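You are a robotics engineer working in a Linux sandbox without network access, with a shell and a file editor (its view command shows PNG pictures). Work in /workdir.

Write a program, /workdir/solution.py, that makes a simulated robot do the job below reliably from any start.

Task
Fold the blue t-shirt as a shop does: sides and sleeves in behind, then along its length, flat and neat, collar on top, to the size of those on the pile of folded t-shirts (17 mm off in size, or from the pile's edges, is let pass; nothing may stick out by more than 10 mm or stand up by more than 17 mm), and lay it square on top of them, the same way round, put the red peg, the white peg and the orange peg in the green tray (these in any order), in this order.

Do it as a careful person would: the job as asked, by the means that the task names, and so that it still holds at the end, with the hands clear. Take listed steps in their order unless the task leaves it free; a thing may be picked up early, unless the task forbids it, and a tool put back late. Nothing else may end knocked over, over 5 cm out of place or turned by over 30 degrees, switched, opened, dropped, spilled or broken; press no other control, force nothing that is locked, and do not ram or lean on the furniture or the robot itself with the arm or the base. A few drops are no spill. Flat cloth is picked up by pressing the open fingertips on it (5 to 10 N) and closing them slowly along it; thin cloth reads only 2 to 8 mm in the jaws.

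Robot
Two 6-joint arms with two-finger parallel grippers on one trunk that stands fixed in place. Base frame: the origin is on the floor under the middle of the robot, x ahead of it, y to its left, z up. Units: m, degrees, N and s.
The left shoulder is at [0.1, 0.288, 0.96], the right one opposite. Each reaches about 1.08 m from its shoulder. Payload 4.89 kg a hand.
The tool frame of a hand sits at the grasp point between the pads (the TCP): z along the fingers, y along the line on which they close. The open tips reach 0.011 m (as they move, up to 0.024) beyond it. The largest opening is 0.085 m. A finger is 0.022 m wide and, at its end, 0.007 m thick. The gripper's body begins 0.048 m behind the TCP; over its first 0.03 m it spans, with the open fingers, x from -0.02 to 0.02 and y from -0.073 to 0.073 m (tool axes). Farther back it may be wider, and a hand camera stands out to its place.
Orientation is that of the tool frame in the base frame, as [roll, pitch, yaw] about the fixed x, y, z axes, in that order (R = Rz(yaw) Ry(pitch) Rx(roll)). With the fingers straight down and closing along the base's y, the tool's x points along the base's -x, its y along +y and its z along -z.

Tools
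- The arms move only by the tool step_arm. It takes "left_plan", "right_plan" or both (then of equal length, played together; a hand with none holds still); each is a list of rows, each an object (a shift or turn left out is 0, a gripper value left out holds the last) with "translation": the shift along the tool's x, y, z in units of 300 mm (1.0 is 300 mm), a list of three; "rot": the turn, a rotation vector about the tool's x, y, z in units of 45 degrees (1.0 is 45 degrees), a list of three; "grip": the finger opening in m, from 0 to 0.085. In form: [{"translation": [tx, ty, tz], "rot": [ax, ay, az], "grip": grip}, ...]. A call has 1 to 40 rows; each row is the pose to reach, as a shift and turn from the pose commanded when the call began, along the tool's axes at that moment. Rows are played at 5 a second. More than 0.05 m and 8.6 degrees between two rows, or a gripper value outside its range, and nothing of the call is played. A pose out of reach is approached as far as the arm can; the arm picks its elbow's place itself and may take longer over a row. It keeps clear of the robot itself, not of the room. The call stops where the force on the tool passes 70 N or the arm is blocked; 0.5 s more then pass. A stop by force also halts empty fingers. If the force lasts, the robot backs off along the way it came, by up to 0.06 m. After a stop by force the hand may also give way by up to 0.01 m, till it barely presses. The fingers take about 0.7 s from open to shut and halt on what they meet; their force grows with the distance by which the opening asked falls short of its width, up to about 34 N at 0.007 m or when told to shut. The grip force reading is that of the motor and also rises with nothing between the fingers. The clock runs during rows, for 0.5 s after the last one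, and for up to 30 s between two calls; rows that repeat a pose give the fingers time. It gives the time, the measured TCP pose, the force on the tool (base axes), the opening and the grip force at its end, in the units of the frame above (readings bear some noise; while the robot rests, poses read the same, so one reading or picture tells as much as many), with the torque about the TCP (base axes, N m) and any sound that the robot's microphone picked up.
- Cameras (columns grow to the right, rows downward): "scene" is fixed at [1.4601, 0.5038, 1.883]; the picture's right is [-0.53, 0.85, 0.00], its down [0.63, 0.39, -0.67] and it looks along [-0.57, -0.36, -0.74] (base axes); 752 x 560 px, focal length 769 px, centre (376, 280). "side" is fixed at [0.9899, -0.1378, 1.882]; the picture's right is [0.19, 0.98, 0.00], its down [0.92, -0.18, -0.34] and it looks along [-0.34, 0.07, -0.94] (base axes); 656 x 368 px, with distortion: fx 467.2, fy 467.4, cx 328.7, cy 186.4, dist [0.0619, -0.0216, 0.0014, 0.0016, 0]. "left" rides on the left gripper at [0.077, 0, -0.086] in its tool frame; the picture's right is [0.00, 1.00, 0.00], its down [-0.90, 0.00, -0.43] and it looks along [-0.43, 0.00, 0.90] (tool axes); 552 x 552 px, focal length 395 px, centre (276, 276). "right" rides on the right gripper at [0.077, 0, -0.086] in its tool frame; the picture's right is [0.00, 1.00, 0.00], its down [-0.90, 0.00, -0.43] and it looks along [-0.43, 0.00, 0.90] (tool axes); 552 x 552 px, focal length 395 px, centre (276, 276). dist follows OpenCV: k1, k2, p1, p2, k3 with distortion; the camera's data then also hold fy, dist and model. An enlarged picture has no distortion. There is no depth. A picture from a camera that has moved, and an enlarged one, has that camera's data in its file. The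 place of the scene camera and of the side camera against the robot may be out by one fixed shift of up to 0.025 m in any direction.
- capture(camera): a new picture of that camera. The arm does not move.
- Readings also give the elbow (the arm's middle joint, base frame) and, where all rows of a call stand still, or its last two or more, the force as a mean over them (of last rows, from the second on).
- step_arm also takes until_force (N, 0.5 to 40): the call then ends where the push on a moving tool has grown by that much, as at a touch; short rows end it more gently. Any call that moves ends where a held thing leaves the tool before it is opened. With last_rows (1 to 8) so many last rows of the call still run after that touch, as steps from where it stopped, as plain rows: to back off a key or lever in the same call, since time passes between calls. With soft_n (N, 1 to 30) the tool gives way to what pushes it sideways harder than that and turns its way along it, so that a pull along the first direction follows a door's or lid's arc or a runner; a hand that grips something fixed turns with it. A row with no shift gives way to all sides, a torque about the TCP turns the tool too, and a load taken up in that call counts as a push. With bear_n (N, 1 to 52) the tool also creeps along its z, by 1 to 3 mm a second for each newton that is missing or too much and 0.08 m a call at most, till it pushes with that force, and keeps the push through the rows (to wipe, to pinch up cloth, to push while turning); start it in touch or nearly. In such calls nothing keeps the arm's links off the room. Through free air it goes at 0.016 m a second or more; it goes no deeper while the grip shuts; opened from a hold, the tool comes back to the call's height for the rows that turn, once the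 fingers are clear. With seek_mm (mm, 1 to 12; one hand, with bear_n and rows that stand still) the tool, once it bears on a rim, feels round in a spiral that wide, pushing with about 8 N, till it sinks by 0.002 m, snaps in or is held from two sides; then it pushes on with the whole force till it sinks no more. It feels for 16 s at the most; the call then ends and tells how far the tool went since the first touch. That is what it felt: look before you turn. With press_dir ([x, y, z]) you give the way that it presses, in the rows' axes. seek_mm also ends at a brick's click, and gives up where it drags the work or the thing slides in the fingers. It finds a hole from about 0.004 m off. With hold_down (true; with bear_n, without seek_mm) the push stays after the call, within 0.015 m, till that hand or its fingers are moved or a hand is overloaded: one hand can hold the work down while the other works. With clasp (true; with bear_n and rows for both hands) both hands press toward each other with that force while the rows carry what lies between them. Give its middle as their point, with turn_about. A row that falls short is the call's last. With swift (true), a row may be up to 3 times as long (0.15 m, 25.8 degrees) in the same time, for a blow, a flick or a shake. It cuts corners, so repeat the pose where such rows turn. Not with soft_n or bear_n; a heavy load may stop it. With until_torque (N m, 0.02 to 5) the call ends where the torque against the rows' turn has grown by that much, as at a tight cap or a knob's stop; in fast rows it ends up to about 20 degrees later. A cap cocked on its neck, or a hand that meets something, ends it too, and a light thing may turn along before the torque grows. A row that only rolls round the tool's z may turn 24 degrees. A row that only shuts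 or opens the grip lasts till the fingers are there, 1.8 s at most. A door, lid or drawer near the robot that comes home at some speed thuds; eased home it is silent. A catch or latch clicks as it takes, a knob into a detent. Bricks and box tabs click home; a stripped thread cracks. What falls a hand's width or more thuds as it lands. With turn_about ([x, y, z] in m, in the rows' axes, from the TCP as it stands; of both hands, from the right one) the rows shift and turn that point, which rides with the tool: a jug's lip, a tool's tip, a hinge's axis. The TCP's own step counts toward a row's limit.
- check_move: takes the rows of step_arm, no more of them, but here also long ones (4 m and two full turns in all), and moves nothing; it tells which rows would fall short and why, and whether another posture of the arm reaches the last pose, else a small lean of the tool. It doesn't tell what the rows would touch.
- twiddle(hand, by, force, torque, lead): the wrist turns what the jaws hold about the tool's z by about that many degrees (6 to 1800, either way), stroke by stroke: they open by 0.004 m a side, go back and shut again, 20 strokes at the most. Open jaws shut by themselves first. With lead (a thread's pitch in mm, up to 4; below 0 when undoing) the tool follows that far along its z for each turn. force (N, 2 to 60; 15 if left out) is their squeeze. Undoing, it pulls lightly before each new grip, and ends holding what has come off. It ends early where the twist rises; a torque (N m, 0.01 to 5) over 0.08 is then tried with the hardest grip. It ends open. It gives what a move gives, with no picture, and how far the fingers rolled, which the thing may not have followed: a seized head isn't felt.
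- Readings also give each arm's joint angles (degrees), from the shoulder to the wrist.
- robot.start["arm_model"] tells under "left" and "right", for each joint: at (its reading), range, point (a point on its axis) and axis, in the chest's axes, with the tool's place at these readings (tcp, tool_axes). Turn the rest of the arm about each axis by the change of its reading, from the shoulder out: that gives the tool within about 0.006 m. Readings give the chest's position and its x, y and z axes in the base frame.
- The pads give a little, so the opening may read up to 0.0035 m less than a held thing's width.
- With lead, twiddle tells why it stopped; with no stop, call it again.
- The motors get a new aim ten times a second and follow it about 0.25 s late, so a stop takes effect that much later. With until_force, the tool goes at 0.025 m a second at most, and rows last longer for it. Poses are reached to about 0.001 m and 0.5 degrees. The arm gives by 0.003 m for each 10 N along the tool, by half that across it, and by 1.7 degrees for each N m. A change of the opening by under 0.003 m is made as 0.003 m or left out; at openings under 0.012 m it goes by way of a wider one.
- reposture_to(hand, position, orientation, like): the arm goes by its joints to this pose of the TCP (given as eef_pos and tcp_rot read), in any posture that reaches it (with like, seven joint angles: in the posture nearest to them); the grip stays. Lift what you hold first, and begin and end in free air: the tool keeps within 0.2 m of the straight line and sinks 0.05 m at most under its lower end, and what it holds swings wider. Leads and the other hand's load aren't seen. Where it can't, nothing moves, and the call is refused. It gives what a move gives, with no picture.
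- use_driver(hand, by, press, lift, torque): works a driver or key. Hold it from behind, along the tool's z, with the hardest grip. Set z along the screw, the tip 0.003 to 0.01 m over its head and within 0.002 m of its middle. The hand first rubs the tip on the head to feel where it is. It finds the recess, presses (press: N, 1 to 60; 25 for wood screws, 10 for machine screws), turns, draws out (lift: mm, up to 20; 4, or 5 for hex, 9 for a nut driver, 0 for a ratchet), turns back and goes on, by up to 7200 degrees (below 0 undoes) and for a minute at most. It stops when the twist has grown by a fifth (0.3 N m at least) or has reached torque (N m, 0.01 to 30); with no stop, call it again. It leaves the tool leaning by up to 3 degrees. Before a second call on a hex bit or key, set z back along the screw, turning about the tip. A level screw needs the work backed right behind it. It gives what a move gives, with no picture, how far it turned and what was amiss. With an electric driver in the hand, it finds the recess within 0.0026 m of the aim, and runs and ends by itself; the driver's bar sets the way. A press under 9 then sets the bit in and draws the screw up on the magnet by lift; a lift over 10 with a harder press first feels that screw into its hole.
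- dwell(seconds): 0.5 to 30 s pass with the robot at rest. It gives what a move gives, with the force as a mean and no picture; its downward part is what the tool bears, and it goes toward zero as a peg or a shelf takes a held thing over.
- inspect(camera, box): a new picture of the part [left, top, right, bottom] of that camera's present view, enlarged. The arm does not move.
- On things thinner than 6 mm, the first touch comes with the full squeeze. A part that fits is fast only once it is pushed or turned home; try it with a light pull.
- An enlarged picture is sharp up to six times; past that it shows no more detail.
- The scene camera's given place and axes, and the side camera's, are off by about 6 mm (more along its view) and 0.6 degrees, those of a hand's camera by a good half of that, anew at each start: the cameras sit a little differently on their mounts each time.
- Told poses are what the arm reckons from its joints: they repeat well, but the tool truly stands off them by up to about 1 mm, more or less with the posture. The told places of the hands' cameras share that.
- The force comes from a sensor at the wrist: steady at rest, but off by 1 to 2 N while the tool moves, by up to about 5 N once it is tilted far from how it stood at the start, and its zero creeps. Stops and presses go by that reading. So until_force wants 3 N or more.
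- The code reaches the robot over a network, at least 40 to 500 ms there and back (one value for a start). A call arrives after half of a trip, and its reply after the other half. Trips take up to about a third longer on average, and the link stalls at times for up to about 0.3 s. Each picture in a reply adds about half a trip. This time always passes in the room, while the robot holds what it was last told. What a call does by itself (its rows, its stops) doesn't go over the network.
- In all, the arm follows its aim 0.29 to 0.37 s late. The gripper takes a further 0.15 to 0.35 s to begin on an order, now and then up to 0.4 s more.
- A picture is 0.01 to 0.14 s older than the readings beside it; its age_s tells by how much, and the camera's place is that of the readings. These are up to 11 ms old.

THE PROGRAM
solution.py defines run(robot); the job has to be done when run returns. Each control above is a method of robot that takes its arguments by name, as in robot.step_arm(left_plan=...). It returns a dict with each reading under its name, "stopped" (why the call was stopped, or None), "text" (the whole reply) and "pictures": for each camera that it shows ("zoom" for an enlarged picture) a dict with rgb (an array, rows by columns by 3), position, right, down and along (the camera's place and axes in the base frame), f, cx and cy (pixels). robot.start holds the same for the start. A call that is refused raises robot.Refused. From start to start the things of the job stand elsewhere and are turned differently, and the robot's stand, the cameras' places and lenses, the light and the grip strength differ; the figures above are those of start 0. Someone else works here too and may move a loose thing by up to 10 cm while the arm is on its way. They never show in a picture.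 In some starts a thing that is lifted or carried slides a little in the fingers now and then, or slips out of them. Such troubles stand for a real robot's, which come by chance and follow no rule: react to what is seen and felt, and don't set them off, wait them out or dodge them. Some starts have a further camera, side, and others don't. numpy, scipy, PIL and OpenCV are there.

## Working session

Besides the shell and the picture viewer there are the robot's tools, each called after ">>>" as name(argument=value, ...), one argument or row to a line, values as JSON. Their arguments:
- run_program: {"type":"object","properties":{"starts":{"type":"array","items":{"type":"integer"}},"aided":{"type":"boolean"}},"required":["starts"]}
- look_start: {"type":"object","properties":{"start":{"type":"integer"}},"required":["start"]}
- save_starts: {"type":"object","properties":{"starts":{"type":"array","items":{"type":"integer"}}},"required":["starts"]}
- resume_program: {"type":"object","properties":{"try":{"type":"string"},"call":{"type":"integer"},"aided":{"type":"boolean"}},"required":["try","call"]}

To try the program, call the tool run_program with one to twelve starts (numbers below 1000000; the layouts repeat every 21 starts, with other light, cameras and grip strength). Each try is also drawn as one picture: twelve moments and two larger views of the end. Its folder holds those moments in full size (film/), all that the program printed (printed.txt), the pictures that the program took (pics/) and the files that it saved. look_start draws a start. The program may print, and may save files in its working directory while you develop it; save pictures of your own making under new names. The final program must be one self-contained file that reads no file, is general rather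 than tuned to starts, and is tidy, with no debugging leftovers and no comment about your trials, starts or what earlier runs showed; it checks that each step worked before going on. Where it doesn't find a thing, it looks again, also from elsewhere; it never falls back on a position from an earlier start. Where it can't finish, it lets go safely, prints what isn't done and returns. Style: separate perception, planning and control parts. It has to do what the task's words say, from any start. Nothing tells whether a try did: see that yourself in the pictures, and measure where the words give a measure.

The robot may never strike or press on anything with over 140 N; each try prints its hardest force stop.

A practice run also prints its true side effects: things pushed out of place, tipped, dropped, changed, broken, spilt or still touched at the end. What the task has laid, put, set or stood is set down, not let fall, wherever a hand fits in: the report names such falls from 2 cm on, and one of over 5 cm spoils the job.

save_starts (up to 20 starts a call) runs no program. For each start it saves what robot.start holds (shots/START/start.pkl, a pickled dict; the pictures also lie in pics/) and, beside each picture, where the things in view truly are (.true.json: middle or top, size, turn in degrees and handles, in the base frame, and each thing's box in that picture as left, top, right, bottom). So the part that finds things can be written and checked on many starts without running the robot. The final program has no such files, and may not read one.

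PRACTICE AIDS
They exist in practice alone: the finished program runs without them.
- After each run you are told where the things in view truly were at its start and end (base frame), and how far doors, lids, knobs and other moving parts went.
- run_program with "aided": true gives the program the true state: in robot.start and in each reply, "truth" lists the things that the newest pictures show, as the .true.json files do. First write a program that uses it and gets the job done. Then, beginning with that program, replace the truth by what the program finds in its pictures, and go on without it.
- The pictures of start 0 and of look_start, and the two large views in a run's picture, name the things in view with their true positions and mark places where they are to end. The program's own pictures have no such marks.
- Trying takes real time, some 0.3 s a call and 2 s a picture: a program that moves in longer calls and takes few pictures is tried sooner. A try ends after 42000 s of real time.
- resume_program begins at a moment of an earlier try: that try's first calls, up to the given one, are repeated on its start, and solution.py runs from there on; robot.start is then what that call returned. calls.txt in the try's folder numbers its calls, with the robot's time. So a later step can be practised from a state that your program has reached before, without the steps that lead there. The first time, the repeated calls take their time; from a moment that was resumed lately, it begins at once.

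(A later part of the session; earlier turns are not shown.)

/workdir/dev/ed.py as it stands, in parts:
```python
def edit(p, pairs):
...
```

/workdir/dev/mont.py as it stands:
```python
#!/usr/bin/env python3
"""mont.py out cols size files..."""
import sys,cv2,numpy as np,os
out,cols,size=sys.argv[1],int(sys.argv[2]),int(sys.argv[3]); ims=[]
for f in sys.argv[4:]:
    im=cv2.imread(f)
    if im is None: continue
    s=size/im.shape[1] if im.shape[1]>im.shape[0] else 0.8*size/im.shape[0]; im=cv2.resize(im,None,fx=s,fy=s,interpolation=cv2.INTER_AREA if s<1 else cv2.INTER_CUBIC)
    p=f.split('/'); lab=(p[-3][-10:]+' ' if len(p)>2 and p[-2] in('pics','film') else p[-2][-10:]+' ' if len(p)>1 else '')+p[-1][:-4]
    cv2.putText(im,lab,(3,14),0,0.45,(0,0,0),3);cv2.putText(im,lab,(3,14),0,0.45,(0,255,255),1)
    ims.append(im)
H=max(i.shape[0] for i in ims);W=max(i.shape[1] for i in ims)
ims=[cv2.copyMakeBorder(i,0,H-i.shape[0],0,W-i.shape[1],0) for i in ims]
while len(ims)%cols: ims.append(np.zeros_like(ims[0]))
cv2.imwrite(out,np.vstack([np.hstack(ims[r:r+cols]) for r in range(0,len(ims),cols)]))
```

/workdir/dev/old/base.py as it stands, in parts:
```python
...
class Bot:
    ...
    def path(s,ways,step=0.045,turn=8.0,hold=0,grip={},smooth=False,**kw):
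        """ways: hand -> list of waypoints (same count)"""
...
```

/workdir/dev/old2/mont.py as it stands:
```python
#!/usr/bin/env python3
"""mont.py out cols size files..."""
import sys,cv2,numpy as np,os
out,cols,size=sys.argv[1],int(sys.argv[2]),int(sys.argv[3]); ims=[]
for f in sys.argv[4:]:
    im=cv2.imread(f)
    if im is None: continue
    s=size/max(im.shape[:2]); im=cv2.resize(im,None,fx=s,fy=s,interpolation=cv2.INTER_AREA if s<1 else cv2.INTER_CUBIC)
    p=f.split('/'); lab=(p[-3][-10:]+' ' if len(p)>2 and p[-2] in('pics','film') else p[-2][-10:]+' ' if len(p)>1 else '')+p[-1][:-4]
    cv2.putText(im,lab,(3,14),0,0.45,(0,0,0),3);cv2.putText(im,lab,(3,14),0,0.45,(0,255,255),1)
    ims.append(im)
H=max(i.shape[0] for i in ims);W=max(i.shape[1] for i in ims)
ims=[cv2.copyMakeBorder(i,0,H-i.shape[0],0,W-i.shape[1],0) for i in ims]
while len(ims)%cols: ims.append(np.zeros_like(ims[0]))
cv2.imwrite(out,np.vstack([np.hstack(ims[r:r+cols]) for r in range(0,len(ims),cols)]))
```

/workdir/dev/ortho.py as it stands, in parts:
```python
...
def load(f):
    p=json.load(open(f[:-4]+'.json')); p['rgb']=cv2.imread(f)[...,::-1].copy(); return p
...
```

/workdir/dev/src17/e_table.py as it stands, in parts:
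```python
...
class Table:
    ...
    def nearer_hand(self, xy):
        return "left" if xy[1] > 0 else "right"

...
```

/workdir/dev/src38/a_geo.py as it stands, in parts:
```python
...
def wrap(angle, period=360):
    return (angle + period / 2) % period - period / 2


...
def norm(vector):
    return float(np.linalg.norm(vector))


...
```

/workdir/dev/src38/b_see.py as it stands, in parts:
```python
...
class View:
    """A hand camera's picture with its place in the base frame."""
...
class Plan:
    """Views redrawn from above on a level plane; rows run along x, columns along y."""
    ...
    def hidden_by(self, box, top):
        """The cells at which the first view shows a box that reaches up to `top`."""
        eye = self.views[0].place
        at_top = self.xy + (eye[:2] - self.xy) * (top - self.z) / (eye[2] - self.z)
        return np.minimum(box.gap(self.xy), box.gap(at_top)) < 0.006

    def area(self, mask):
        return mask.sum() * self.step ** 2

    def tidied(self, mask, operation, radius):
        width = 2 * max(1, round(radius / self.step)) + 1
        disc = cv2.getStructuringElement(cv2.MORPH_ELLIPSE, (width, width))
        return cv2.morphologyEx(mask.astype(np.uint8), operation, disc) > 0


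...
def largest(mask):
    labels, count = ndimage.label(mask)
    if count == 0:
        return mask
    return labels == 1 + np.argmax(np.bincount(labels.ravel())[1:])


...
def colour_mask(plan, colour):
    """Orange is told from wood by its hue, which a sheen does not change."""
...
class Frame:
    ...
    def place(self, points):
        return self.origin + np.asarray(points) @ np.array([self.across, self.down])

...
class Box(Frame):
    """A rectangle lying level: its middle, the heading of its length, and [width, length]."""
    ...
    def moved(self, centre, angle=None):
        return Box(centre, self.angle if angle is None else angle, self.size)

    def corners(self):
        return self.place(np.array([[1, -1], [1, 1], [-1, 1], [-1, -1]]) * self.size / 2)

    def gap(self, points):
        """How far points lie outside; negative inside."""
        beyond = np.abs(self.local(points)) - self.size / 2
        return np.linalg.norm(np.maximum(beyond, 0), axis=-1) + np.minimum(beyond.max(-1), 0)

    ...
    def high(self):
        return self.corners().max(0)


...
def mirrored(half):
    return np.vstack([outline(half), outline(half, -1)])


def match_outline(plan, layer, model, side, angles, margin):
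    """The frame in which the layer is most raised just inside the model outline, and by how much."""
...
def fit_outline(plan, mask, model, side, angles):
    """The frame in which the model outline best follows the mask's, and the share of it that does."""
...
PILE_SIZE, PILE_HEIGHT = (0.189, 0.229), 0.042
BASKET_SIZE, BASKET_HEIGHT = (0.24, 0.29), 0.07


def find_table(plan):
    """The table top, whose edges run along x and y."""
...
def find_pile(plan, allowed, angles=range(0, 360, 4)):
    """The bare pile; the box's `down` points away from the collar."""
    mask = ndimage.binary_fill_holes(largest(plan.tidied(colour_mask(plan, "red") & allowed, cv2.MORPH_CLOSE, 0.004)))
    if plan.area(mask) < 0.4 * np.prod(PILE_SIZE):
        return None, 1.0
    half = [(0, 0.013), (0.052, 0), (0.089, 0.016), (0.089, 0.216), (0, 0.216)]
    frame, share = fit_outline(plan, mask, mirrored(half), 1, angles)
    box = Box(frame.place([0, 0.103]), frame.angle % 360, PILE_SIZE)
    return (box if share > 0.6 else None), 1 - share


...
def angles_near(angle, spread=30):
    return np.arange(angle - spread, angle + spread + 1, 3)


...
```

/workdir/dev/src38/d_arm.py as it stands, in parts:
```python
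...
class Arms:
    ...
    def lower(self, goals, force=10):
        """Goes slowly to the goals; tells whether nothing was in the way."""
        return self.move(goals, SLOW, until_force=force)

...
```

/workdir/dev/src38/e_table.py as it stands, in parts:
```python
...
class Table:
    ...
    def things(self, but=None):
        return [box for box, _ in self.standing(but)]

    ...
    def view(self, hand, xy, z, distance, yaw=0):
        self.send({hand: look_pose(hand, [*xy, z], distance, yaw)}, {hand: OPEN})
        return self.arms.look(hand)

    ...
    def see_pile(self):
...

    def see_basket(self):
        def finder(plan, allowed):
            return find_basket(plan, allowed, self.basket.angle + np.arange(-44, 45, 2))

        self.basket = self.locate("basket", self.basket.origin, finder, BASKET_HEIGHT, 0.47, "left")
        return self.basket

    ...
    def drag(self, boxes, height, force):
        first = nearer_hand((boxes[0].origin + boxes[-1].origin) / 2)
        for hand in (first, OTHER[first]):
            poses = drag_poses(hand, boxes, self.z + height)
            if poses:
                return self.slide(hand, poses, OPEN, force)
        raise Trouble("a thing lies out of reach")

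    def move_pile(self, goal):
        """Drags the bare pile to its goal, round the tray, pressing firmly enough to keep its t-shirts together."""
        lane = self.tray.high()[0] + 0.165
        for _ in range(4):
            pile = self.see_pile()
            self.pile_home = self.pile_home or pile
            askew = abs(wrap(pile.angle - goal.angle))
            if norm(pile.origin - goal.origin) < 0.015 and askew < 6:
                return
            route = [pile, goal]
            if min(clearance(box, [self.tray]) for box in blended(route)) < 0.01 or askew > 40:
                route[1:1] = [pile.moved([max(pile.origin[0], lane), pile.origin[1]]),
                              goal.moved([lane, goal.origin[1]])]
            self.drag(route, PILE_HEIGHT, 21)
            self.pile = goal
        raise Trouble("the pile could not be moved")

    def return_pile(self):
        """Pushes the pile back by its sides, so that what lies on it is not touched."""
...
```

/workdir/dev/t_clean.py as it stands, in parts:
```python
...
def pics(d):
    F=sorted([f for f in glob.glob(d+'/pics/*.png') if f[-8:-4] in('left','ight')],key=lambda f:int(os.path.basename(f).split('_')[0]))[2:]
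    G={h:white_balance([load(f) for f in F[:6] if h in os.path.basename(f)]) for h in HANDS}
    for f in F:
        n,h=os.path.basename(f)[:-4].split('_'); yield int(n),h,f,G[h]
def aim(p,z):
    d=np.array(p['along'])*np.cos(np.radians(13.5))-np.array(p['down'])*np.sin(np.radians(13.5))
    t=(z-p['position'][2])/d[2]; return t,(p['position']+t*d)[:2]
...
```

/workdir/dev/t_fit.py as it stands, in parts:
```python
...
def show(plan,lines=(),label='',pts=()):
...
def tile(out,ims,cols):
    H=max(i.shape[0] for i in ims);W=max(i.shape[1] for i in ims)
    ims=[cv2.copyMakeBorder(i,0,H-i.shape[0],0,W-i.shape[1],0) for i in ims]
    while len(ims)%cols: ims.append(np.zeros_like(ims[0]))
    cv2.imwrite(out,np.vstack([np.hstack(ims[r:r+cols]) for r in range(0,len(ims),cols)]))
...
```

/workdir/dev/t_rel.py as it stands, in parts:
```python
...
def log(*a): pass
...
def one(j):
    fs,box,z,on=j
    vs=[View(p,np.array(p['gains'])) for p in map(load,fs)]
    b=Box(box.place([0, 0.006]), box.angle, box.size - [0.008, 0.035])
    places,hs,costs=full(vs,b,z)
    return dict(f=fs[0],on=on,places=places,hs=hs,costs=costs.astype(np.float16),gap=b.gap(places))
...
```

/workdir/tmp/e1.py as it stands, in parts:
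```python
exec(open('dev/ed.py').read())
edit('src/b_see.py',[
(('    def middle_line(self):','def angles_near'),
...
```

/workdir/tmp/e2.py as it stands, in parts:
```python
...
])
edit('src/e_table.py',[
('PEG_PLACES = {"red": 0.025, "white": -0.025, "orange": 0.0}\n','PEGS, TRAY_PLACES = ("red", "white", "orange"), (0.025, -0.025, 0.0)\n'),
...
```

View /workdir/tmp/m2.png

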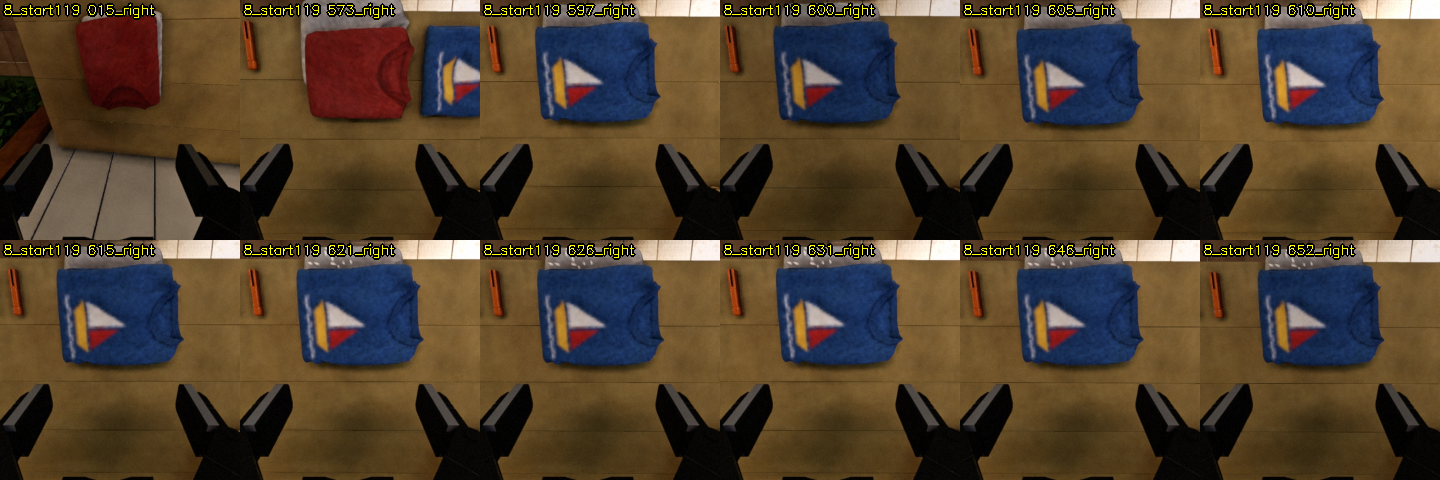

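```bash
cd /workdir && cat > dev/t_white.py <<'E'
exec(open('/workdir/dev/t_clean.py').read().split("if __name__")[0])
ims=[]
for d in sorted(glob.glob(sys.argv[1])):
    for n,h,f,g in pics(d):
        p=json.load(open(f[:-4]+'.json')); t,xy=aim(p,0.778)
        if abs(t-0.36)>0.005 and not(n<22 and abs(t-0.42)<0.005): continue
        plan=Plan([View(load(f),g)],xy,0.778,0.26,0.0015)
        b=find_pile(plan,plan.seen)[0]
        if b is None or norm(b.origin-xy)>0.08: continue
        ims.append(show(Plan(plan.views,b.origin,0.778,0.19,0.0017),[],f'{d[-3:]} {n} {b.origin[0]:.2f} {b.origin[1]:.2f} {b.angle:.0f}',b.corners()))
tile('/workdir/tmp/m.png',ims,8)
E
python dev/t_white.py runs/038_start119; d=runs/038_start119/pics; ls $d | grep png | awk -F_ '$1>225 && $1<345' | tr '\n' ' '
```

```text
229_left.png 231_left.png 233_right.png 241_right.png 243_left.png 255_right.png 257_right.png 264_right.png 266_right.png 272_right.png 274_right.png 281_right.png 283_right.png 289_right.png 291_right.png 295_left.png 308_right.png 316_right.png 318_left.png 328_right.png 330_right.png 343_left.png 
```

View /workdir/tmp/m.png

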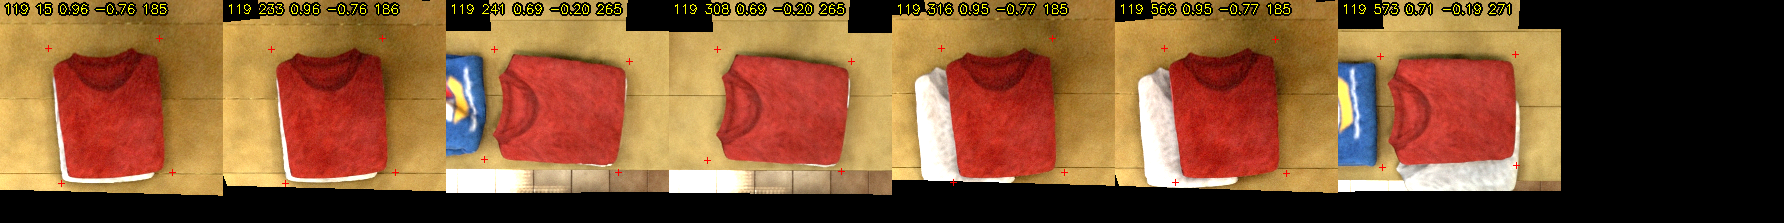

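```bash
cd /workdir && python - <<'E'
import re,glob,numpy as np
for d in sorted(glob.glob('runs/03[02]_start*')):
    L=open(d+'/log.txt').read().split('\n'); tag=''; k=0
    for l in L:
        m=re.match(r'#(\d+) PIC \w+ (\w+)',l)
        if m: tag=m[2]; k=int(m[1])
        F=[np.linalg.norm([float(x) for x in f.split()]) for f in re.findall(r'F\[([^\]]*)\]',l)]
        if F and max(F)>24: print(d[-3:],tag,int(re.match(r'#(\d+)',l)[1])-k,re.sub(r' R\d+','',l)[:175])
E
grep -A9 "PIC right strip" runs/032_start97/log.txt | tail -8 | cut -c1-180; grep -B4 "PIC right front" runs/032_start97/log.txt | tail -10 | cut -c1-180
```

```text
t99 the_basket 4 #76 t146+3.9 15r | l [1.047 0.344 0.793] [-2 21  0] F[-24.9  -0.5   0.3] w0.0059  
#767 t1494+2.3 7r R23705 | l [0.66  0.069 0.807] [ 0 24  0] F[2.3 1.5 1.3] w0.0448 | r [0.793 0.065 0.801] [0 0 0] F[ 0.  -0.5  1.1] w0.0451  
#768 t1496+3.0 3r R23725 | l [0.66  0.069 0.751] [ 0 24  0] F[2.4 1.8 1.7] w0.0448 | r [0.793 0.066 0.746] [0 0 0] F[-0.1 -0.6  4.7] w0.0451  
#769 t1497+0.9 1r R23740 | l [0.66  0.069 0.749] [ 0 24  0] F[2.5 2.3 7.8] w0.0451 | r [0.793 0.066 0.745] [0 0 0] F[-1.5 -1.3 11.1] w0.0455  
#770 t1501+3.8 1r R23822 | l [0.66  0.069 0.751] [ 0 24  0] F[ 2.9  1.7 10.6] w0.0052 | r [0.795 0.066 0.748] [ 0  0 -1] F[ 0.1 -1.9 15. ] w0.0056  
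#771 t1506+5.0 21r R23925 | l [ 0.659 -0.287  0.77 ] [ 0 28 18] F[3.4 1.7 4. ] w0.0041 | r [ 0.794 -0.29   0.771] [ 0  0 35] F[-3.  -1.5  1.7] w0.0048  
#772 t1508+1.3 3r R23954 | l [ 0.659 -0.287  0.772] [ 0 28 18] F[2.7 2.  2.2] w0.0252 | r [ 0.794 -0.29   0.772] [ 0  0 35] F[-1.8 -1.5  0.8] w0.0248  
#773 t1510+2.7 9r R23996 | l [ 0.658 -0.358  0.798] [ 0 29  2] F[2.4 2.1 1.2] w0.0252 | r [ 0.793 -0.361  0.795] [ 0  0 10] F[-1.  -0.6  1. ] w0.0248  
#774 t1514+4.1 11r R24004 | r [ 0.778 -0.197  0.996] [  0 -12   0] F[-0.4 -1.4  1.1] w0.0851  
#458 t890+1.4 3r R15056 | l [ 0.655 -0.303  0.771] [ 2 27 15] F[1.9 1.5 1.4] w0.0248 | r [ 0.808 -0.299  0.774] [ 2 -1 35] F[-2.1 -0.7 -0.4] w0.0252  
#459 t892+2.5 9r R15111 | l [ 0.656 -0.373  0.796] [ 2 29 -2] F[1.9 1.3 0.3] w0.0248 | r [ 0.81  -0.369  0.795] [ 2  0 10] F[-1.   0.3  0.3] w0.0252  
#460 t896+3.5 12r R15119 | r [ 0.78  -0.209  0.996] [  0 -12   0] F[-0.9 -0.5  0.6] w0.0847  
#461 PIC right front
--
#771 t1506+5.0 21r R23925 | l [ 0.659 -0.287  0.77 ] [ 0 28 18] F[3.4 1.7 4. ] w0.0041 | r [ 0.794 -0.29   0.771] [ 0  0 35] F[-3.  -1.5  1.7] w0.0048  
#772 t1508+1.3 3r R23954 | l [ 0.659 -0.287  0.772] [ 0 28 18] F[2.7 2.  2.2] w0.0252 | r [ 0.794 -0.29   0.772] [ 0  0 35] F[-1.8 -1.5  0.8] w0.0248  
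#773 t1510+2.7 9r R23996 | l [ 0.658 -0.358  0.798] [ 0 29  2] F[2.4 2.1 1.2] w0.0252 | r [ 0.793 -0.361  0.795] [ 0  0 10] F[-1.  -0.6  1. ] w0.0248  
#774 t1514+4.1 11r R24004 | r [ 0.778 -0.197  0.996] [  0 -12   0] F[-0.4 -1.4  1.1] w0.0851  
#775 PIC right front
```

```bash
cd /workdir && cat > dev/t_calls.py <<'E'
import glob,os,sys
d=sys.argv[1]
N=sorted(int(os.path.basename(f).split('_')[0]) for f in glob.glob(d+'/pics/*.png')); N=[n for n in N if n]
C=[l.split() for l in open(d+'/calls.txt')]; caps=[i for i,c in enumerate(C) if c[3]=='capture']
for n in map(int,sys.argv[2:]):
    k=N.index(n); a,b=caps[k],caps[k+1]
    print(n,'->',N[k+1],'call',a+1,'n',b-a,[round(float(C[i][1])-float(C[i-1][1]),1) for i in range(a+1,b)])
E
python dev/t_calls.py runs/038_start110 248 348 562 659 876 1047; python dev/t_calls.py runs/038_start119 233 308 566 600 605; python dev/mont.py tmp/m.png 3 500 runs/038_start110/pics/348_right.png runs/038_start110/pics/358_right.png runs/038_start110/pics/258_right.png
```

```text
248 -> 258 call 207 n 9 [2.4, 4.1, 1.0, 2.9, 5.1, 2.2, 2.8, 4.2]
348 -> 358 call 300 n 9 [2.6, 3.1, 1.0, 5.9, 5.1, 1.5, 2.6, 3.6]
562 -> 573 call 504 n 10 [2.6, 3.1, 1.1, 1.1, 5.8, 6.1, 1.5, 2.8, 4.4]
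659 -> 673 call 597 n 14 [2.4, 3.1, 1.1, 3.9, 2.0, 1.2, 1.5, 1.1, 4.2, 5.1, 2.2, 2.7, 3.2]
876 -> 885 call 808 n 9 [2.7, 3.1, 1.1, 2.7, 5.1, 1.5, 2.7, 4.3]
1047 -> 1056 call 976 n 9 [2.4, 3.1, 1.1, 5.8, 5.1, 1.5, 2.7, 3.6]
233 -> 241 call 193 n 7 [2.9, 2.7, 8.9, 3.3, 2.3, 1.6]
308 -> 316 call 263 n 7 [3.0, 2.7, 8.9, 4.3, 1.5, 1.4]
566 -> 573 call 507 n 7 [2.1, 2.7, 8.9, 3.1, 1.2, 1.6]
600 -> 605 call 540 n 5 [2.4, 4.6, 2.5, 2.6]
605 -> 610 call 545 n 5 [2.3, 4.7, 1.5, 1.7]
```

```bash
cd /workdir && cat > /tmp/e.py <<'E'
exec(open('dev/ed.py').read())
edit('src/b_see.py',[
("""BASKET_SIZE, BASKET_HEIGHT = (0.24, 0.29), 0.07
""","""BASKET_SIZE, BASKET_HEIGHT = (0.24, 0.29), 0.07
PILE_OUTLINE = mirrored([(0, -0.09), (0.052, -0.103), (0.089, -0.087), (0.089, 0.113), (0, 0.113)])
"""),
("""    half = [(0, 0.013), (0.052, 0), (0.089, 0.016), (0.089, 0.216), (0, 0.216)]
    frame, share = fit_outline(plan, mask, mirrored(half), 1, angles)
    box = Box(frame.place([0, 0.103]), frame.angle % 360, PILE_SIZE)
    return (box if share > 0.6 else None), 1 - share
""","""    frame, share = fit_outline(plan, mask, PILE_OUTLINE, 1, angles)
    return (Box(frame.origin, frame.angle % 360, PILE_SIZE) if share > 0.6 else None), 1 - share


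def find_slipped(plan, allowed, pile, top):
    \"\"\"The white t-shirt of the pile, if it has slipped out from under the red one.\"\"\"
    white = colour_mask(plan, "white") & allowed
    beyond = plan.tidied(white & ~plan.hidden_by(pile, top) & (pile.gap(plan.xy) < 0.04), cv2.MORPH_OPEN, 0.003)
    if plan.area(largest(beyond)) < 0.0005:
        return None
    unknown = colour_mask(plan, "red") | (pile.gap(plan.xy) < 0) | ~allowed
    frame = match_outline(plan, np.maximum(white, 0.3 * unknown), PILE_OUTLINE, 1, angles_near(pile.angle), 0.004)[0]
    return pile.moved(frame.origin, frame.angle)
"""),
])
edit('src/e_table.py',[
("""    def see_basket(self):
""","""    def see_slipped(self):
        xy, z = self.pile.origin, self.z + 0.01
        plan = Plan([self.view(nearer_hand(xy), xy, z, 0.48)], xy, z, 0.28, 0.0015)
        room = np.min([box.gap(plan.xy) for box in self.things(but=self.pile)] + [-self.top.gap(plan.xy)], axis=0)
        return find_slipped(plan, room > 0.012, self.pile, self.z + PILE_HEIGHT)

    def see_basket(self):
"""),
(("    def move_pile(self, goal):","            route = [pile, goal]\n"),'''    def move_pile(self, goal):
        """Drags the bare pile to its goal, round the tray.

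        A firm press takes both of its t-shirts along; a light one brings the upper back over the lower.
        """
        lane = self.tray.high()[0] + 0.165
        for attempt in range(10):
            pile = self.see_pile()
            self.pile_home = self.pile_home or pile
            if attempt < 7 and (lower := self.see_slipped()):
                log('   slipped', lower.origin, lower.angle)  #dev
                self.drag([pile, lower], PILE_HEIGHT, 4)
                self.pile = lower
                continue
            askew = abs(wrap(pile.angle - goal.angle))
            if norm(pile.origin - goal.origin) < 0.015 and askew < 6:
                return
'''),
])
E
python /tmp/e.py; sed -n '/def move_pile/,/def return_pile/p' src/e_table.py
cat > dev/t_white2.py <<'E'
exec(open('/workdir/dev/t_clean.py').read().split("if __name__")[0])
ims=[];cnt=0
for d in sorted(sum([glob.glob(a) for a in sys.argv[1:]],[])):
    P=list(pics(d)); top=find_table(Plan([View(load(f),g) for n,h,f,g in P[:6]],(0.93,0),0.74,np.array([0.5,1.3]),0.004))
    for n,h,f,g in P:
        p=json.load(open(f[:-4]+'.json')); t,xy=aim(p,0.778)
        if abs(t-0.36)>0.005 and not(n<22 and abs(t-0.42)<0.005): continue
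        plan=Plan([View(load(f),g)],xy,0.778,0.2,0.002)
        if plan.area(colour_mask(plan,'red'))<0.025: continue
        b=find_pile(plan,plan.seen,range(140,300,4))[0]
        if b is None or norm(b.origin-xy)>0.08: continue
        pl=Plan(plan.views,b.origin,0.75,0.22,0.0015); w=find_slipped(pl,top.gap(pl.xy)<-0.012,b,0.782); cnt+=1
        if w: ims.append(show(pl,[(w.place(PILE_OUTLINE[:,:2]),(255,0,0))],f'{d[5:8]} {d[-3:]} {n}',b.corners()))
print(cnt,len(ims)); tile('/workdir/tmp/m.png',ims,6)
E
time python dev/t_white2.py 'runs/03[278]_start*'
```

```text
    def move_pile(self, goal):
        """Drags the bare pile to its goal, round the tray.

        A firm press takes both of its t-shirts along; a light one brings the upper back over the lower.
        """
        lane = self.tray.high()[0] + 0.165
        for attempt in range(10):
            pile = self.see_pile()
            self.pile_home = self.pile_home or pile
            if attempt < 7 and (lower := self.see_slipped()):
                log('   slipped', lower.origin, lower.angle)  #dev
                self.drag([pile, lower], PILE_HEIGHT, 4)
                self.pile = lower
                continue
            askew = abs(wrap(pile.angle - goal.angle))
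            if norm(pile.origin - goal.origin) < 0.015 and askew < 6:
                return
            route = [pile, goal]
            if min(clearance(box, [self.tray]) for box in blended(route)) < 0.01 or askew > 40:
                route[1:1] = [pile.moved([max(pile.origin[0], lane), pile.origin[1]]),
                              goal.moved([lane, goal.origin[1]])]
            self.drag(route, PILE_HEIGHT, 21)
            self.pile = goal
        raise Trouble("the pile could not be moved")

    def return_pile(self):
159 8
real	0m25.088s
user	0m22.828s
sys	0m1.324s
```

View /workdir/tmp/m.png

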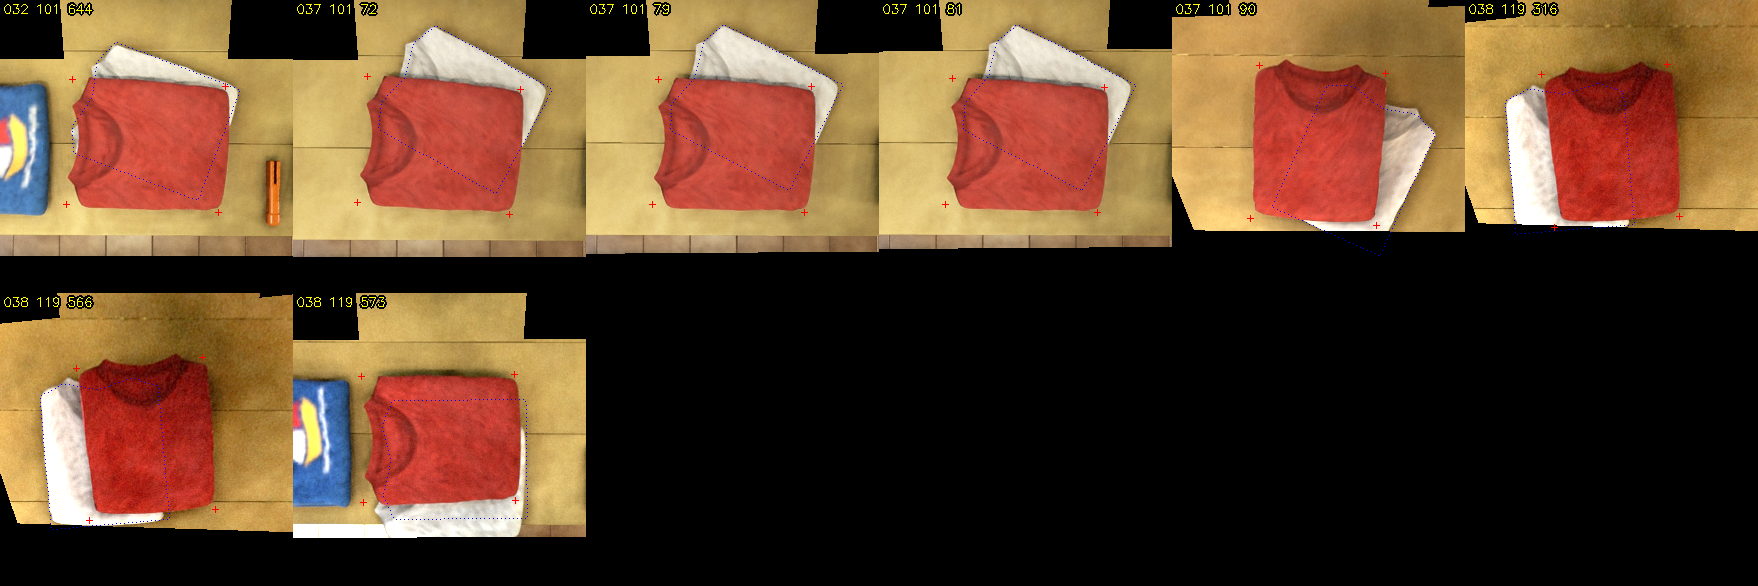

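```bash
cd /workdir; ls; ls dev | head -100; wc -l src/*; cat build.sh final.sh
```

```text
build.sh
dev
final.sh
pics
runs
shots
solution.py
src
start0
tmp
a_geo.py
b2_things.py
b_see.py
c_arm.py
crop.py
e10.py
e11.py
e7.py
e8.py
e9.py
ed.py
fake.py
fake2.py
fake3.py
fake7.py
fake8.py
hm.py
last.sh
lay.py
lg.sh
lib10.py
lib7.py
mont.py
old
old2
ortho.py
pl.py
res.py
side.py
src17
src19
src27
src28
src29
src30
src32
src38
t_basket.py
t_calls.py
t_clean.py
t_end.py
t_first.py
t_fit.py
t_front.py
t_grips.py
t_hang.py
t_len.py
t_line.py
t_mid.py
t_moved.py
t_pack.py
t_peg.py
t_pile.py
t_pull.py
t_push.py
t_rel.py
t_sag.py
t_scene.py
t_seq.py
t_side.py
t_skew.py
t_slab.py
t_slip.py
t_state.py
t_stick.py
t_truth.py
t_white.py
t_white2.py
tl.py
x1.py
x10.py
x11.py
x12.py
x2.py
x3.py
x4.py
x5.py
x6.py
x7.py
x8.py
x9.py
z_dev.py
  156 src/a_geo.py
  524 src/b_see.py
  261 src/c_plan.py
  119 src/d_arm.py
  337 src/e_table.py
  480 src/f_shirt.py
   28 src/g_run.py
 1905 total
#!/bin/bash
# build.sh [dev/xN.py ...]
cd /workdir; cat src/*.py dev/z_dev.py "$@" > solution.py; python -m py_compile solution.py
#!/bin/bash
# the file to hand in: src without the development lines
cd /workdir; cat src/*.py | grep -v '#dev$' > solution.py; python -m py_compile solution.py; rm -rf __pycache__
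```

```bash
cd /workdir; cat src/e_table.py
```

```text
# ---------------------------------------------------------------------------
# The job: the table and its rigid things
# ---------------------------------------------------------------------------

PEG_COLOURS, TRAY_PLACES = ("red", "white", "orange"), (0.025, -0.025, 0.0)
USUAL_TABLE_HEIGHT = 0.74


class Table:
    """What stands on the table, and the moves that shift it."""

    def __init__(self, arms):
        self.arms, self.z = arms, USUAL_TABLE_HEIGHT
        self.pile = self.pile_home = self.basket_home = None
        self.topped = False
        pictures = self.scan(0.72)
        arms.gains = {hand: white_balance(pictures[hand]) for hand in HANDS}
        views = self.balanced(pictures)
        plan = self.overview(views)
        self.top = find_table(plan)
        self.edge = self.top.low()[0]
        self.lane = self.edge + 0.07
        allowed = self.top.gap(plan.xy) < 0
        blue = find_patch(plan, is_blue(plan.rgb) & allowed)
        self.basket = self.locate("basket", blue, find_basket, BASKET_HEIGHT, 0.52)
        self.pile = self.locate("pile", find_patch(plan, colour_mask(plan, "red") & allowed), find_pile, PILE_HEIGHT)
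        self.tray = self.search(views, find_tray, TRAY_HEIGHT) or self.locate("tray", None, find_tray, TRAY_HEIGHT)
        pegs = {colour: self.search(views, self.peg_finder(colour), PEG_HEIGHT) for colour in PEG_COLOURS}
        self.pegs = {colour: peg for colour, peg in pegs.items() if peg}
        self.feel_top()

    def standing(self, but=None):
        """The things on the table with their heights."""
        things = [(self.tray, TRAY_HEIGHT), (self.pile, PILE_HEIGHT + 0.04 * self.topped), (self.basket, BASKET_HEIGHT)]
        return [thing for thing in things + [(peg, PEG_HEIGHT) for peg in self.pegs.values()] if thing[0] is not but]

    def things(self, but=None):
        return [box for box, _ in self.standing(but)]

    def send(self, goals, grip=None):
        """Sends the named hands to their goals over the table; an idle hand makes room."""
        idle = {hand: rest_pose(hand) for hand in HANDS if not self.arms.holds(hand)}
        if idle or goals:
            self.arms.travel(idle | goals, self.z + 0.16, grip)

    # Looking

    def scan(self, x):
        pictures = {hand: [] for hand in HANDS}
        hands = [hand for hand in HANDS if not self.arms.holds(hand)]
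        for y in (0.4, 0.0, -0.4) if len(hands) == 2 else (0.0,):
            self.arms.travel({hand: pose([x, y + 0.4 * SIDE[hand]], 1.2, 0, (-10, 0)) for hand in hands}, 1.0,
                             dict.fromkeys(hands, OPEN))
            for hand in hands:
                self.arms.robot.tag = 'scan'  #dev
                pictures[hand].append(self.arms.picture(hand))
        return pictures

    def balanced(self, pictures):
        return [View(picture, self.arms.gains[hand]) for hand in HANDS for picture in pictures[hand]]

    def overview(self, views):
        return Plan(views, (0.93, 0), self.z, np.array([0.5, 1.3]), 0.003)

    def search(self, views, finder, height):
        """The best find in any of the views."""
        z = self.z + height - 0.004
        plans = [Plan([view], view.on_plane(view.centre, z), z, 0.45) for view in views]
        return min((finder(plan, self.top.gap(plan.xy) < 0) for plan in plans), key=lambda found: found[1])[0]

    def view(self, hand, xy, z, distance, yaw=0):
        self.send({hand: look_pose(hand, [*xy, z], distance, yaw)}, {hand: OPEN})
        return self.arms.look(hand)

    def locate(self, name, xy, finder, height, distance=0.42, hand=None):
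        """Finds a thing where it is expected, from farther off and from other sides, or anywhere on the table."""
        z = self.z + height - 0.004
        for row in (None, 0.66, 0.84):
            if row:
                box = self.search(self.balanced(self.scan(row)), finder, height)
                xy = box and box.origin
            for farther, yaw, half in () if xy is None else ((0, 0, 0.26), (0.12, 50, 0.36), (0.12, -50, 0.36)):
                self.arms.robot.tag = 'the_' + name.replace(' ', '_')  #dev
                view = self.view(hand if hand and not row else self.free_hand(xy), xy, z, distance + farther, yaw)
                plan = Plan([view], xy, z, half, 0.0015)
                box = finder(plan, self.top.gap(plan.xy) < 0)[0]
                if box:
                    log('   found', name, box.origin, round(box.angle, 1))  #dev
                    return box
        raise Trouble(f"the {name} was not found")

    def free_hand(self, xy):
        hand = nearer_hand(xy)
        return OTHER[hand] if self.arms.holds(hand) else hand

    def peg_finder(self, colour):
        top = self.z + PILE_HEIGHT + 0.014 * self.topped
        return lambda plan, allowed: find_peg(plan, allowed & ~plan.hidden_by(self.pile, top), colour)

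    def see_peg(self, colour, hand=None):
        """Finds a peg, and notes those that lie right beside it."""
        def finder(plan, allowed):
            found = {other: self.peg_finder(other)(plan, allowed) for other in PEG_COLOURS}
            peg = found[colour][0]
            self.pegs.update({other: box for other, (box, miss) in found.items()
                              if peg and miss < 0.6 and other != colour and peg.gap(box.origin) < 0.05})
            return found[colour]

        xy = self.pegs[colour].origin if colour in self.pegs else None
        self.pegs[colour] = self.locate(f"{colour} peg", xy, finder, PEG_HEIGHT, 0.28, hand)
        return self.pegs[colour]

    def see_tray(self):
        self.tray = self.locate("tray", self.tray.origin, find_tray, TRAY_HEIGHT, 0.28)
        return self.tray

    def see_pile(self):
        def finder(plan, allowed):
            if self.topped:
                return find_stack(plan, allowed, self.pile.angle)
            return find_pile(plan, allowed, angles_near(self.pile.angle, 60))

        self.pile = self.locate("pile", self.pile.origin, finder, PILE_HEIGHT + 0.014 * self.topped, 0.36)
        return self.pile

    def see_slipped(self):
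        xy, z = self.pile.origin, self.z + 0.01
        plan = Plan([self.view(nearer_hand(xy), xy, z, 0.48)], xy, z, 0.28, 0.0015)
        room = np.min([box.gap(plan.xy) for box in self.things(but=self.pile)] + [-self.top.gap(plan.xy)], axis=0)
        return find_slipped(plan, room > 0.012, self.pile, self.z + PILE_HEIGHT)

    def see_basket(self):
        def finder(plan, allowed):
            return find_basket(plan, allowed, self.basket.angle + np.arange(-44, 45, 2))

        self.basket = self.locate("basket", self.basket.origin, finder, BASKET_HEIGHT, 0.47, "left")
        return self.basket

    def free_spot(self):
        """A place that both hands reach and that is clear of everything."""
        spots = np.array([[self.edge + x, y] for x in (0.08, 0.14) for y in np.arange(-0.24, 0.25, 0.03)])
        room = np.min([box.gap(spots) for box in self.things()] + [0.04 - self.top.gap(spots)], axis=0)
        return spots[np.argmax(np.minimum(room, 0.11) - 0.05 * np.abs(spots[:, 1]))]

    def feel_top(self):
        start = tips_at(self.free_spot(), self.z + 0.04, 0, opening=0.04)
        hand = nearer_hand(start)
        self.send({hand: start}, {hand: 0.04})
        self.z += 0.04 + self.arms.feel_height(hand, 0.08) - start[2]
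        log('table z', self.z, hand)  #dev

    # Pegs

    def park_pegs(self, zone, side):
        """Takes the pegs out of a stretch of the table, beginning on that side."""
        for colour in sorted(self.pegs, key=lambda colour: -side * self.pegs[colour].origin[1]):
            peg = self.pegs[colour]
            if peg.high()[1] > zone[0] - 0.02 and peg.low()[1] < zone[1] + 0.02:
                spot = parking_spot(peg, self.lane, zone, self.things(but=peg), self.tray, self.top)
                with contextlib.suppress(*FAILURES):
                    self.move_peg(colour, lambda: spot, lambda peg: norm(peg.origin - spot.origin) < 0.025)

    def fill_tray(self):
        """Puts the pegs in the tray, each from the right end of their row, till it sees them all lying in it."""
        missing = sorted(PEG_COLOURS, key=lambda colour: self.pegs[colour].origin[1] if colour in self.pegs else np.inf)
        places = dict(zip(missing, TRAY_PLACES))
        for _ in range(3):
            for colour in missing:
                with contextlib.suppress(*FAILURES):
                    self.put_in_tray(colour, places[colour])
            missing = list(places)
            for colour in places:
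                with contextlib.suppress(*FAILURES):
                    if self.in_tray(self.see_peg(colour)):
                        missing.remove(colour)
            if not missing:
                return
        raise Trouble(f"not seen in it: {', '.join(missing)}")

    def in_tray(self, peg):
        return self.tray.gap(peg.place([[0, 0.04], [0, -0.04]])).max() < -0.004

    def put_in_tray(self, colour, across):
        def place():
            tray = self.see_tray()
            return Box(tray.place([across * np.sign(tray.across[0]), 0]), tray.angle, PEG_SIZE)

        self.move_peg(colour, place, self.in_tray, 0.004)

    def move_peg(self, colour, place, arrived, floor=0.0):
        """Takes a peg to a place, by way of a spot that both hands reach if need be."""
        if colour not in self.pegs:
            self.see_peg(colour)
        blocked = False
        for _ in range(14):
            goal, peg = place(), self.pegs[colour]
            hand = next((hand for hand in ("right", "left") if grasp_poses(hand, [peg, goal], self.z, 0.04)),
                        nearer_hand(peg.origin))
            peg = self.see_peg(colour, hand)
            if arrived(peg):
                return
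            shift = crowding(peg, self.standing(but=peg))
            blocked = shift != 0 and not blocked and self.tray.gap(peg.origin) > 0
            if blocked:
                self.slide_peg(hand, colour, shift)
                continue
            direct = grasp_poses(hand, [peg, goal], self.z + 0.003, 0.04)
            poses = direct or grasp_poses(hand, [peg, peg.moved(self.free_spot(), 0)], self.z + 0.003, 0.04)
            if poses:
                self.carry_peg(hand, colour, poses[0], shifted(poses[1], z=floor if direct else 0))
        raise Trouble(f"the {colour} peg could not be moved")

    def slide_peg(self, hand, colour, shift):
        """Slides a peg sideways under the open fingertips."""
        peg, away = self.pegs[colour], outward(hand, self.pegs[colour].origin)
        yaw, aside = away + wrap(peg.angle + 90 - away, 180), 0.004 * np.sign(shift)
        log('   slide peg', colour, shift)  #dev
        self.slide(hand, [tips_at(peg.place([across, 0]), self.z + PEG_HEIGHT, yaw, opening=0.04)
                          for across in (aside, aside + shift)], 0.04, 4, 0.003)
        self.pegs[colour] = peg.moved(peg.place([shift, 0]))

    def carry_peg(self, hand, colour, start, goal):
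        """Carries a peg low over the table and sets it down; takes it back if something is in its way there."""
        arms, peg = self.arms, self.pegs[colour]
        self.send({hand: shifted(start, z=0.045)}, {hand: 0.04})
        if not arms.lower({hand: start}):
            arms.lift([hand], 0.003)
        arms.grip({hand: 0.012})
        for place in (goal, start) if self.tray.gap(peg.origin) > 0 else (goal,):
            if arms.holds(hand):
                arms.move({hand: low_way(arms.q[hand], place, self.lane, self.standing(but=peg))}, STEADY)
            if arms.holds(hand):
                arms.lower({hand: at_height(arms.q[hand], place[2] - 0.002)}, 5)
            if arms.q[hand][2] < place[2] + 0.0175:
                break
            log('   peg early', arms.q[hand][2] - place[2])  #dev
        self.pegs[colour] = peg.moved(arms.q[hand][:2], arms.q[hand][3])
        arms.grip({hand: 0.025})
        arms.lift([hand], 0.05)

    # Pile and basket

    def slide(self, hand, poses, opening, force, step=0.015):
        """Presses the open fingertips on a flat thing and takes it along through the poses."""
        self.send({hand: shifted(poses[0], z=0.04)}, {hand: opening})
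        if not self.arms.lower({hand: shifted(poses[0], z=-0.02)}, 3):
            sunk = self.arms.q[hand][2] - poses[0][2] - force * ARM_GIVE
            self.arms.move({hand: [shifted(q, z=sunk) for q in [poses[0]] + poses]}, (step, 5), bear_n=force)
        self.arms.lift([hand], 0.05)

    def drag(self, boxes, height, force):
        first = nearer_hand((boxes[0].origin + boxes[-1].origin) / 2)
        for hand in (first, OTHER[first]):
            poses = drag_poses(hand, boxes, self.z + height)
            if poses:
                return self.slide(hand, poses, OPEN, force)
        raise Trouble("a thing lies out of reach")

    def move_pile(self, goal):
        """Drags the bare pile to its goal, round the tray.

        A firm press takes both of its t-shirts along; a light one brings the upper back over the lower.
        """
        lane = self.tray.high()[0] + 0.165
        for attempt in range(10):
            pile = self.see_pile()
            self.pile_home = self.pile_home or pile
            if attempt < 7 and (lower := self.see_slipped()):
                log('   slipped', lower.origin, lower.angle)  #dev
                self.drag([pile, lower], PILE_HEIGHT, 4)
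                self.pile = lower
                continue
            askew = abs(wrap(pile.angle - goal.angle))
            if norm(pile.origin - goal.origin) < 0.015 and askew < 6:
                return
            route = [pile, goal]
            if min(clearance(box, [self.tray]) for box in blended(route)) < 0.01 or askew > 40:
                route[1:1] = [pile.moved([max(pile.origin[0], lane), pile.origin[1]]),
                              goal.moved([lane, goal.origin[1]])]
            self.drag(route, PILE_HEIGHT, 21)
            self.pile = goal
        raise Trouble("the pile could not be moved")

    def return_pile(self):
        """Pushes the pile back by its sides, so that what lies on it is not touched."""
        def at_home(slack):
            return (norm(self.pile.origin - home.origin) < slack
                    and abs(wrap(self.pile.angle - home.angle)) < 650 * slack)

        home = self.pile_home or self.pile
        for slack in np.linspace(0.025, 0.04, 10):
            pile = self.see_pile()
            push = not at_home(slack) and plan_push(pile, home, self.things(but=pile), self.top, self.z + 0.002)
            log('   push', push and (push[0], push[1][-1].origin, push[1][-1].angle), pile.origin - home.origin, wrap(pile.angle - home.angle))  #dev
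            if not push:
                break
            self.push_pile(*push)
        else:
            self.see_pile()
        if not at_home(0.044):
            raise Trouble("the pile could not be pushed back")

    def push_pile(self, way, route):
        arms, hand, z, obstacles = self.arms, way[0], self.z + 0.002, self.things(but=self.pile)
        before = push_pose(self.pile, way, obstacles, z, PUSH_LEAD)
        self.send({hand: at_height(before, self.z + 0.1)}, {hand: OPEN})
        if arms.lower({hand: before}):
            arms.move({hand: [push_pose(box, way, obstacles, z) for box in route]}, SLOW, gentle=True)
            arms.move({hand: shifted(arms.q[hand], -0.012 * unit(route[-1].angle + way[1]))}, SLOW)
            self.pile = route[-1]
        arms.lift([hand], 0.08)

    def move_basket(self, goal, slack):
        """Slides the empty basket by its left wall."""
        arms, hand = self.arms, "left"
        for _ in range(4):
            basket = self.see_basket()
            self.basket_home = self.basket_home or basket
            if norm(basket.origin - goal.origin) < slack and abs(basket.angle - goal.angle) < 12:
                return
            poses = rim_poses(hand, [basket, goal], self.z + BASKET_HEIGHT - 0.025)
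            if not poses:
                break
            self.send({hand: shifted(poses[0], z=0.05)}, {hand: 0.05})
            if arms.lower({hand: poses[0]}):
                arms.grip({hand: 0})
                arms.move({hand: poses}, SLOW)
                arms.grip({hand: 0.04})
                self.basket = goal
            arms.lift([hand], 0.06)
        raise Trouble("the basket could not be moved")

    def return_basket(self):
        if self.basket_home:
            self.move_basket(self.basket_home, 0.02)
```

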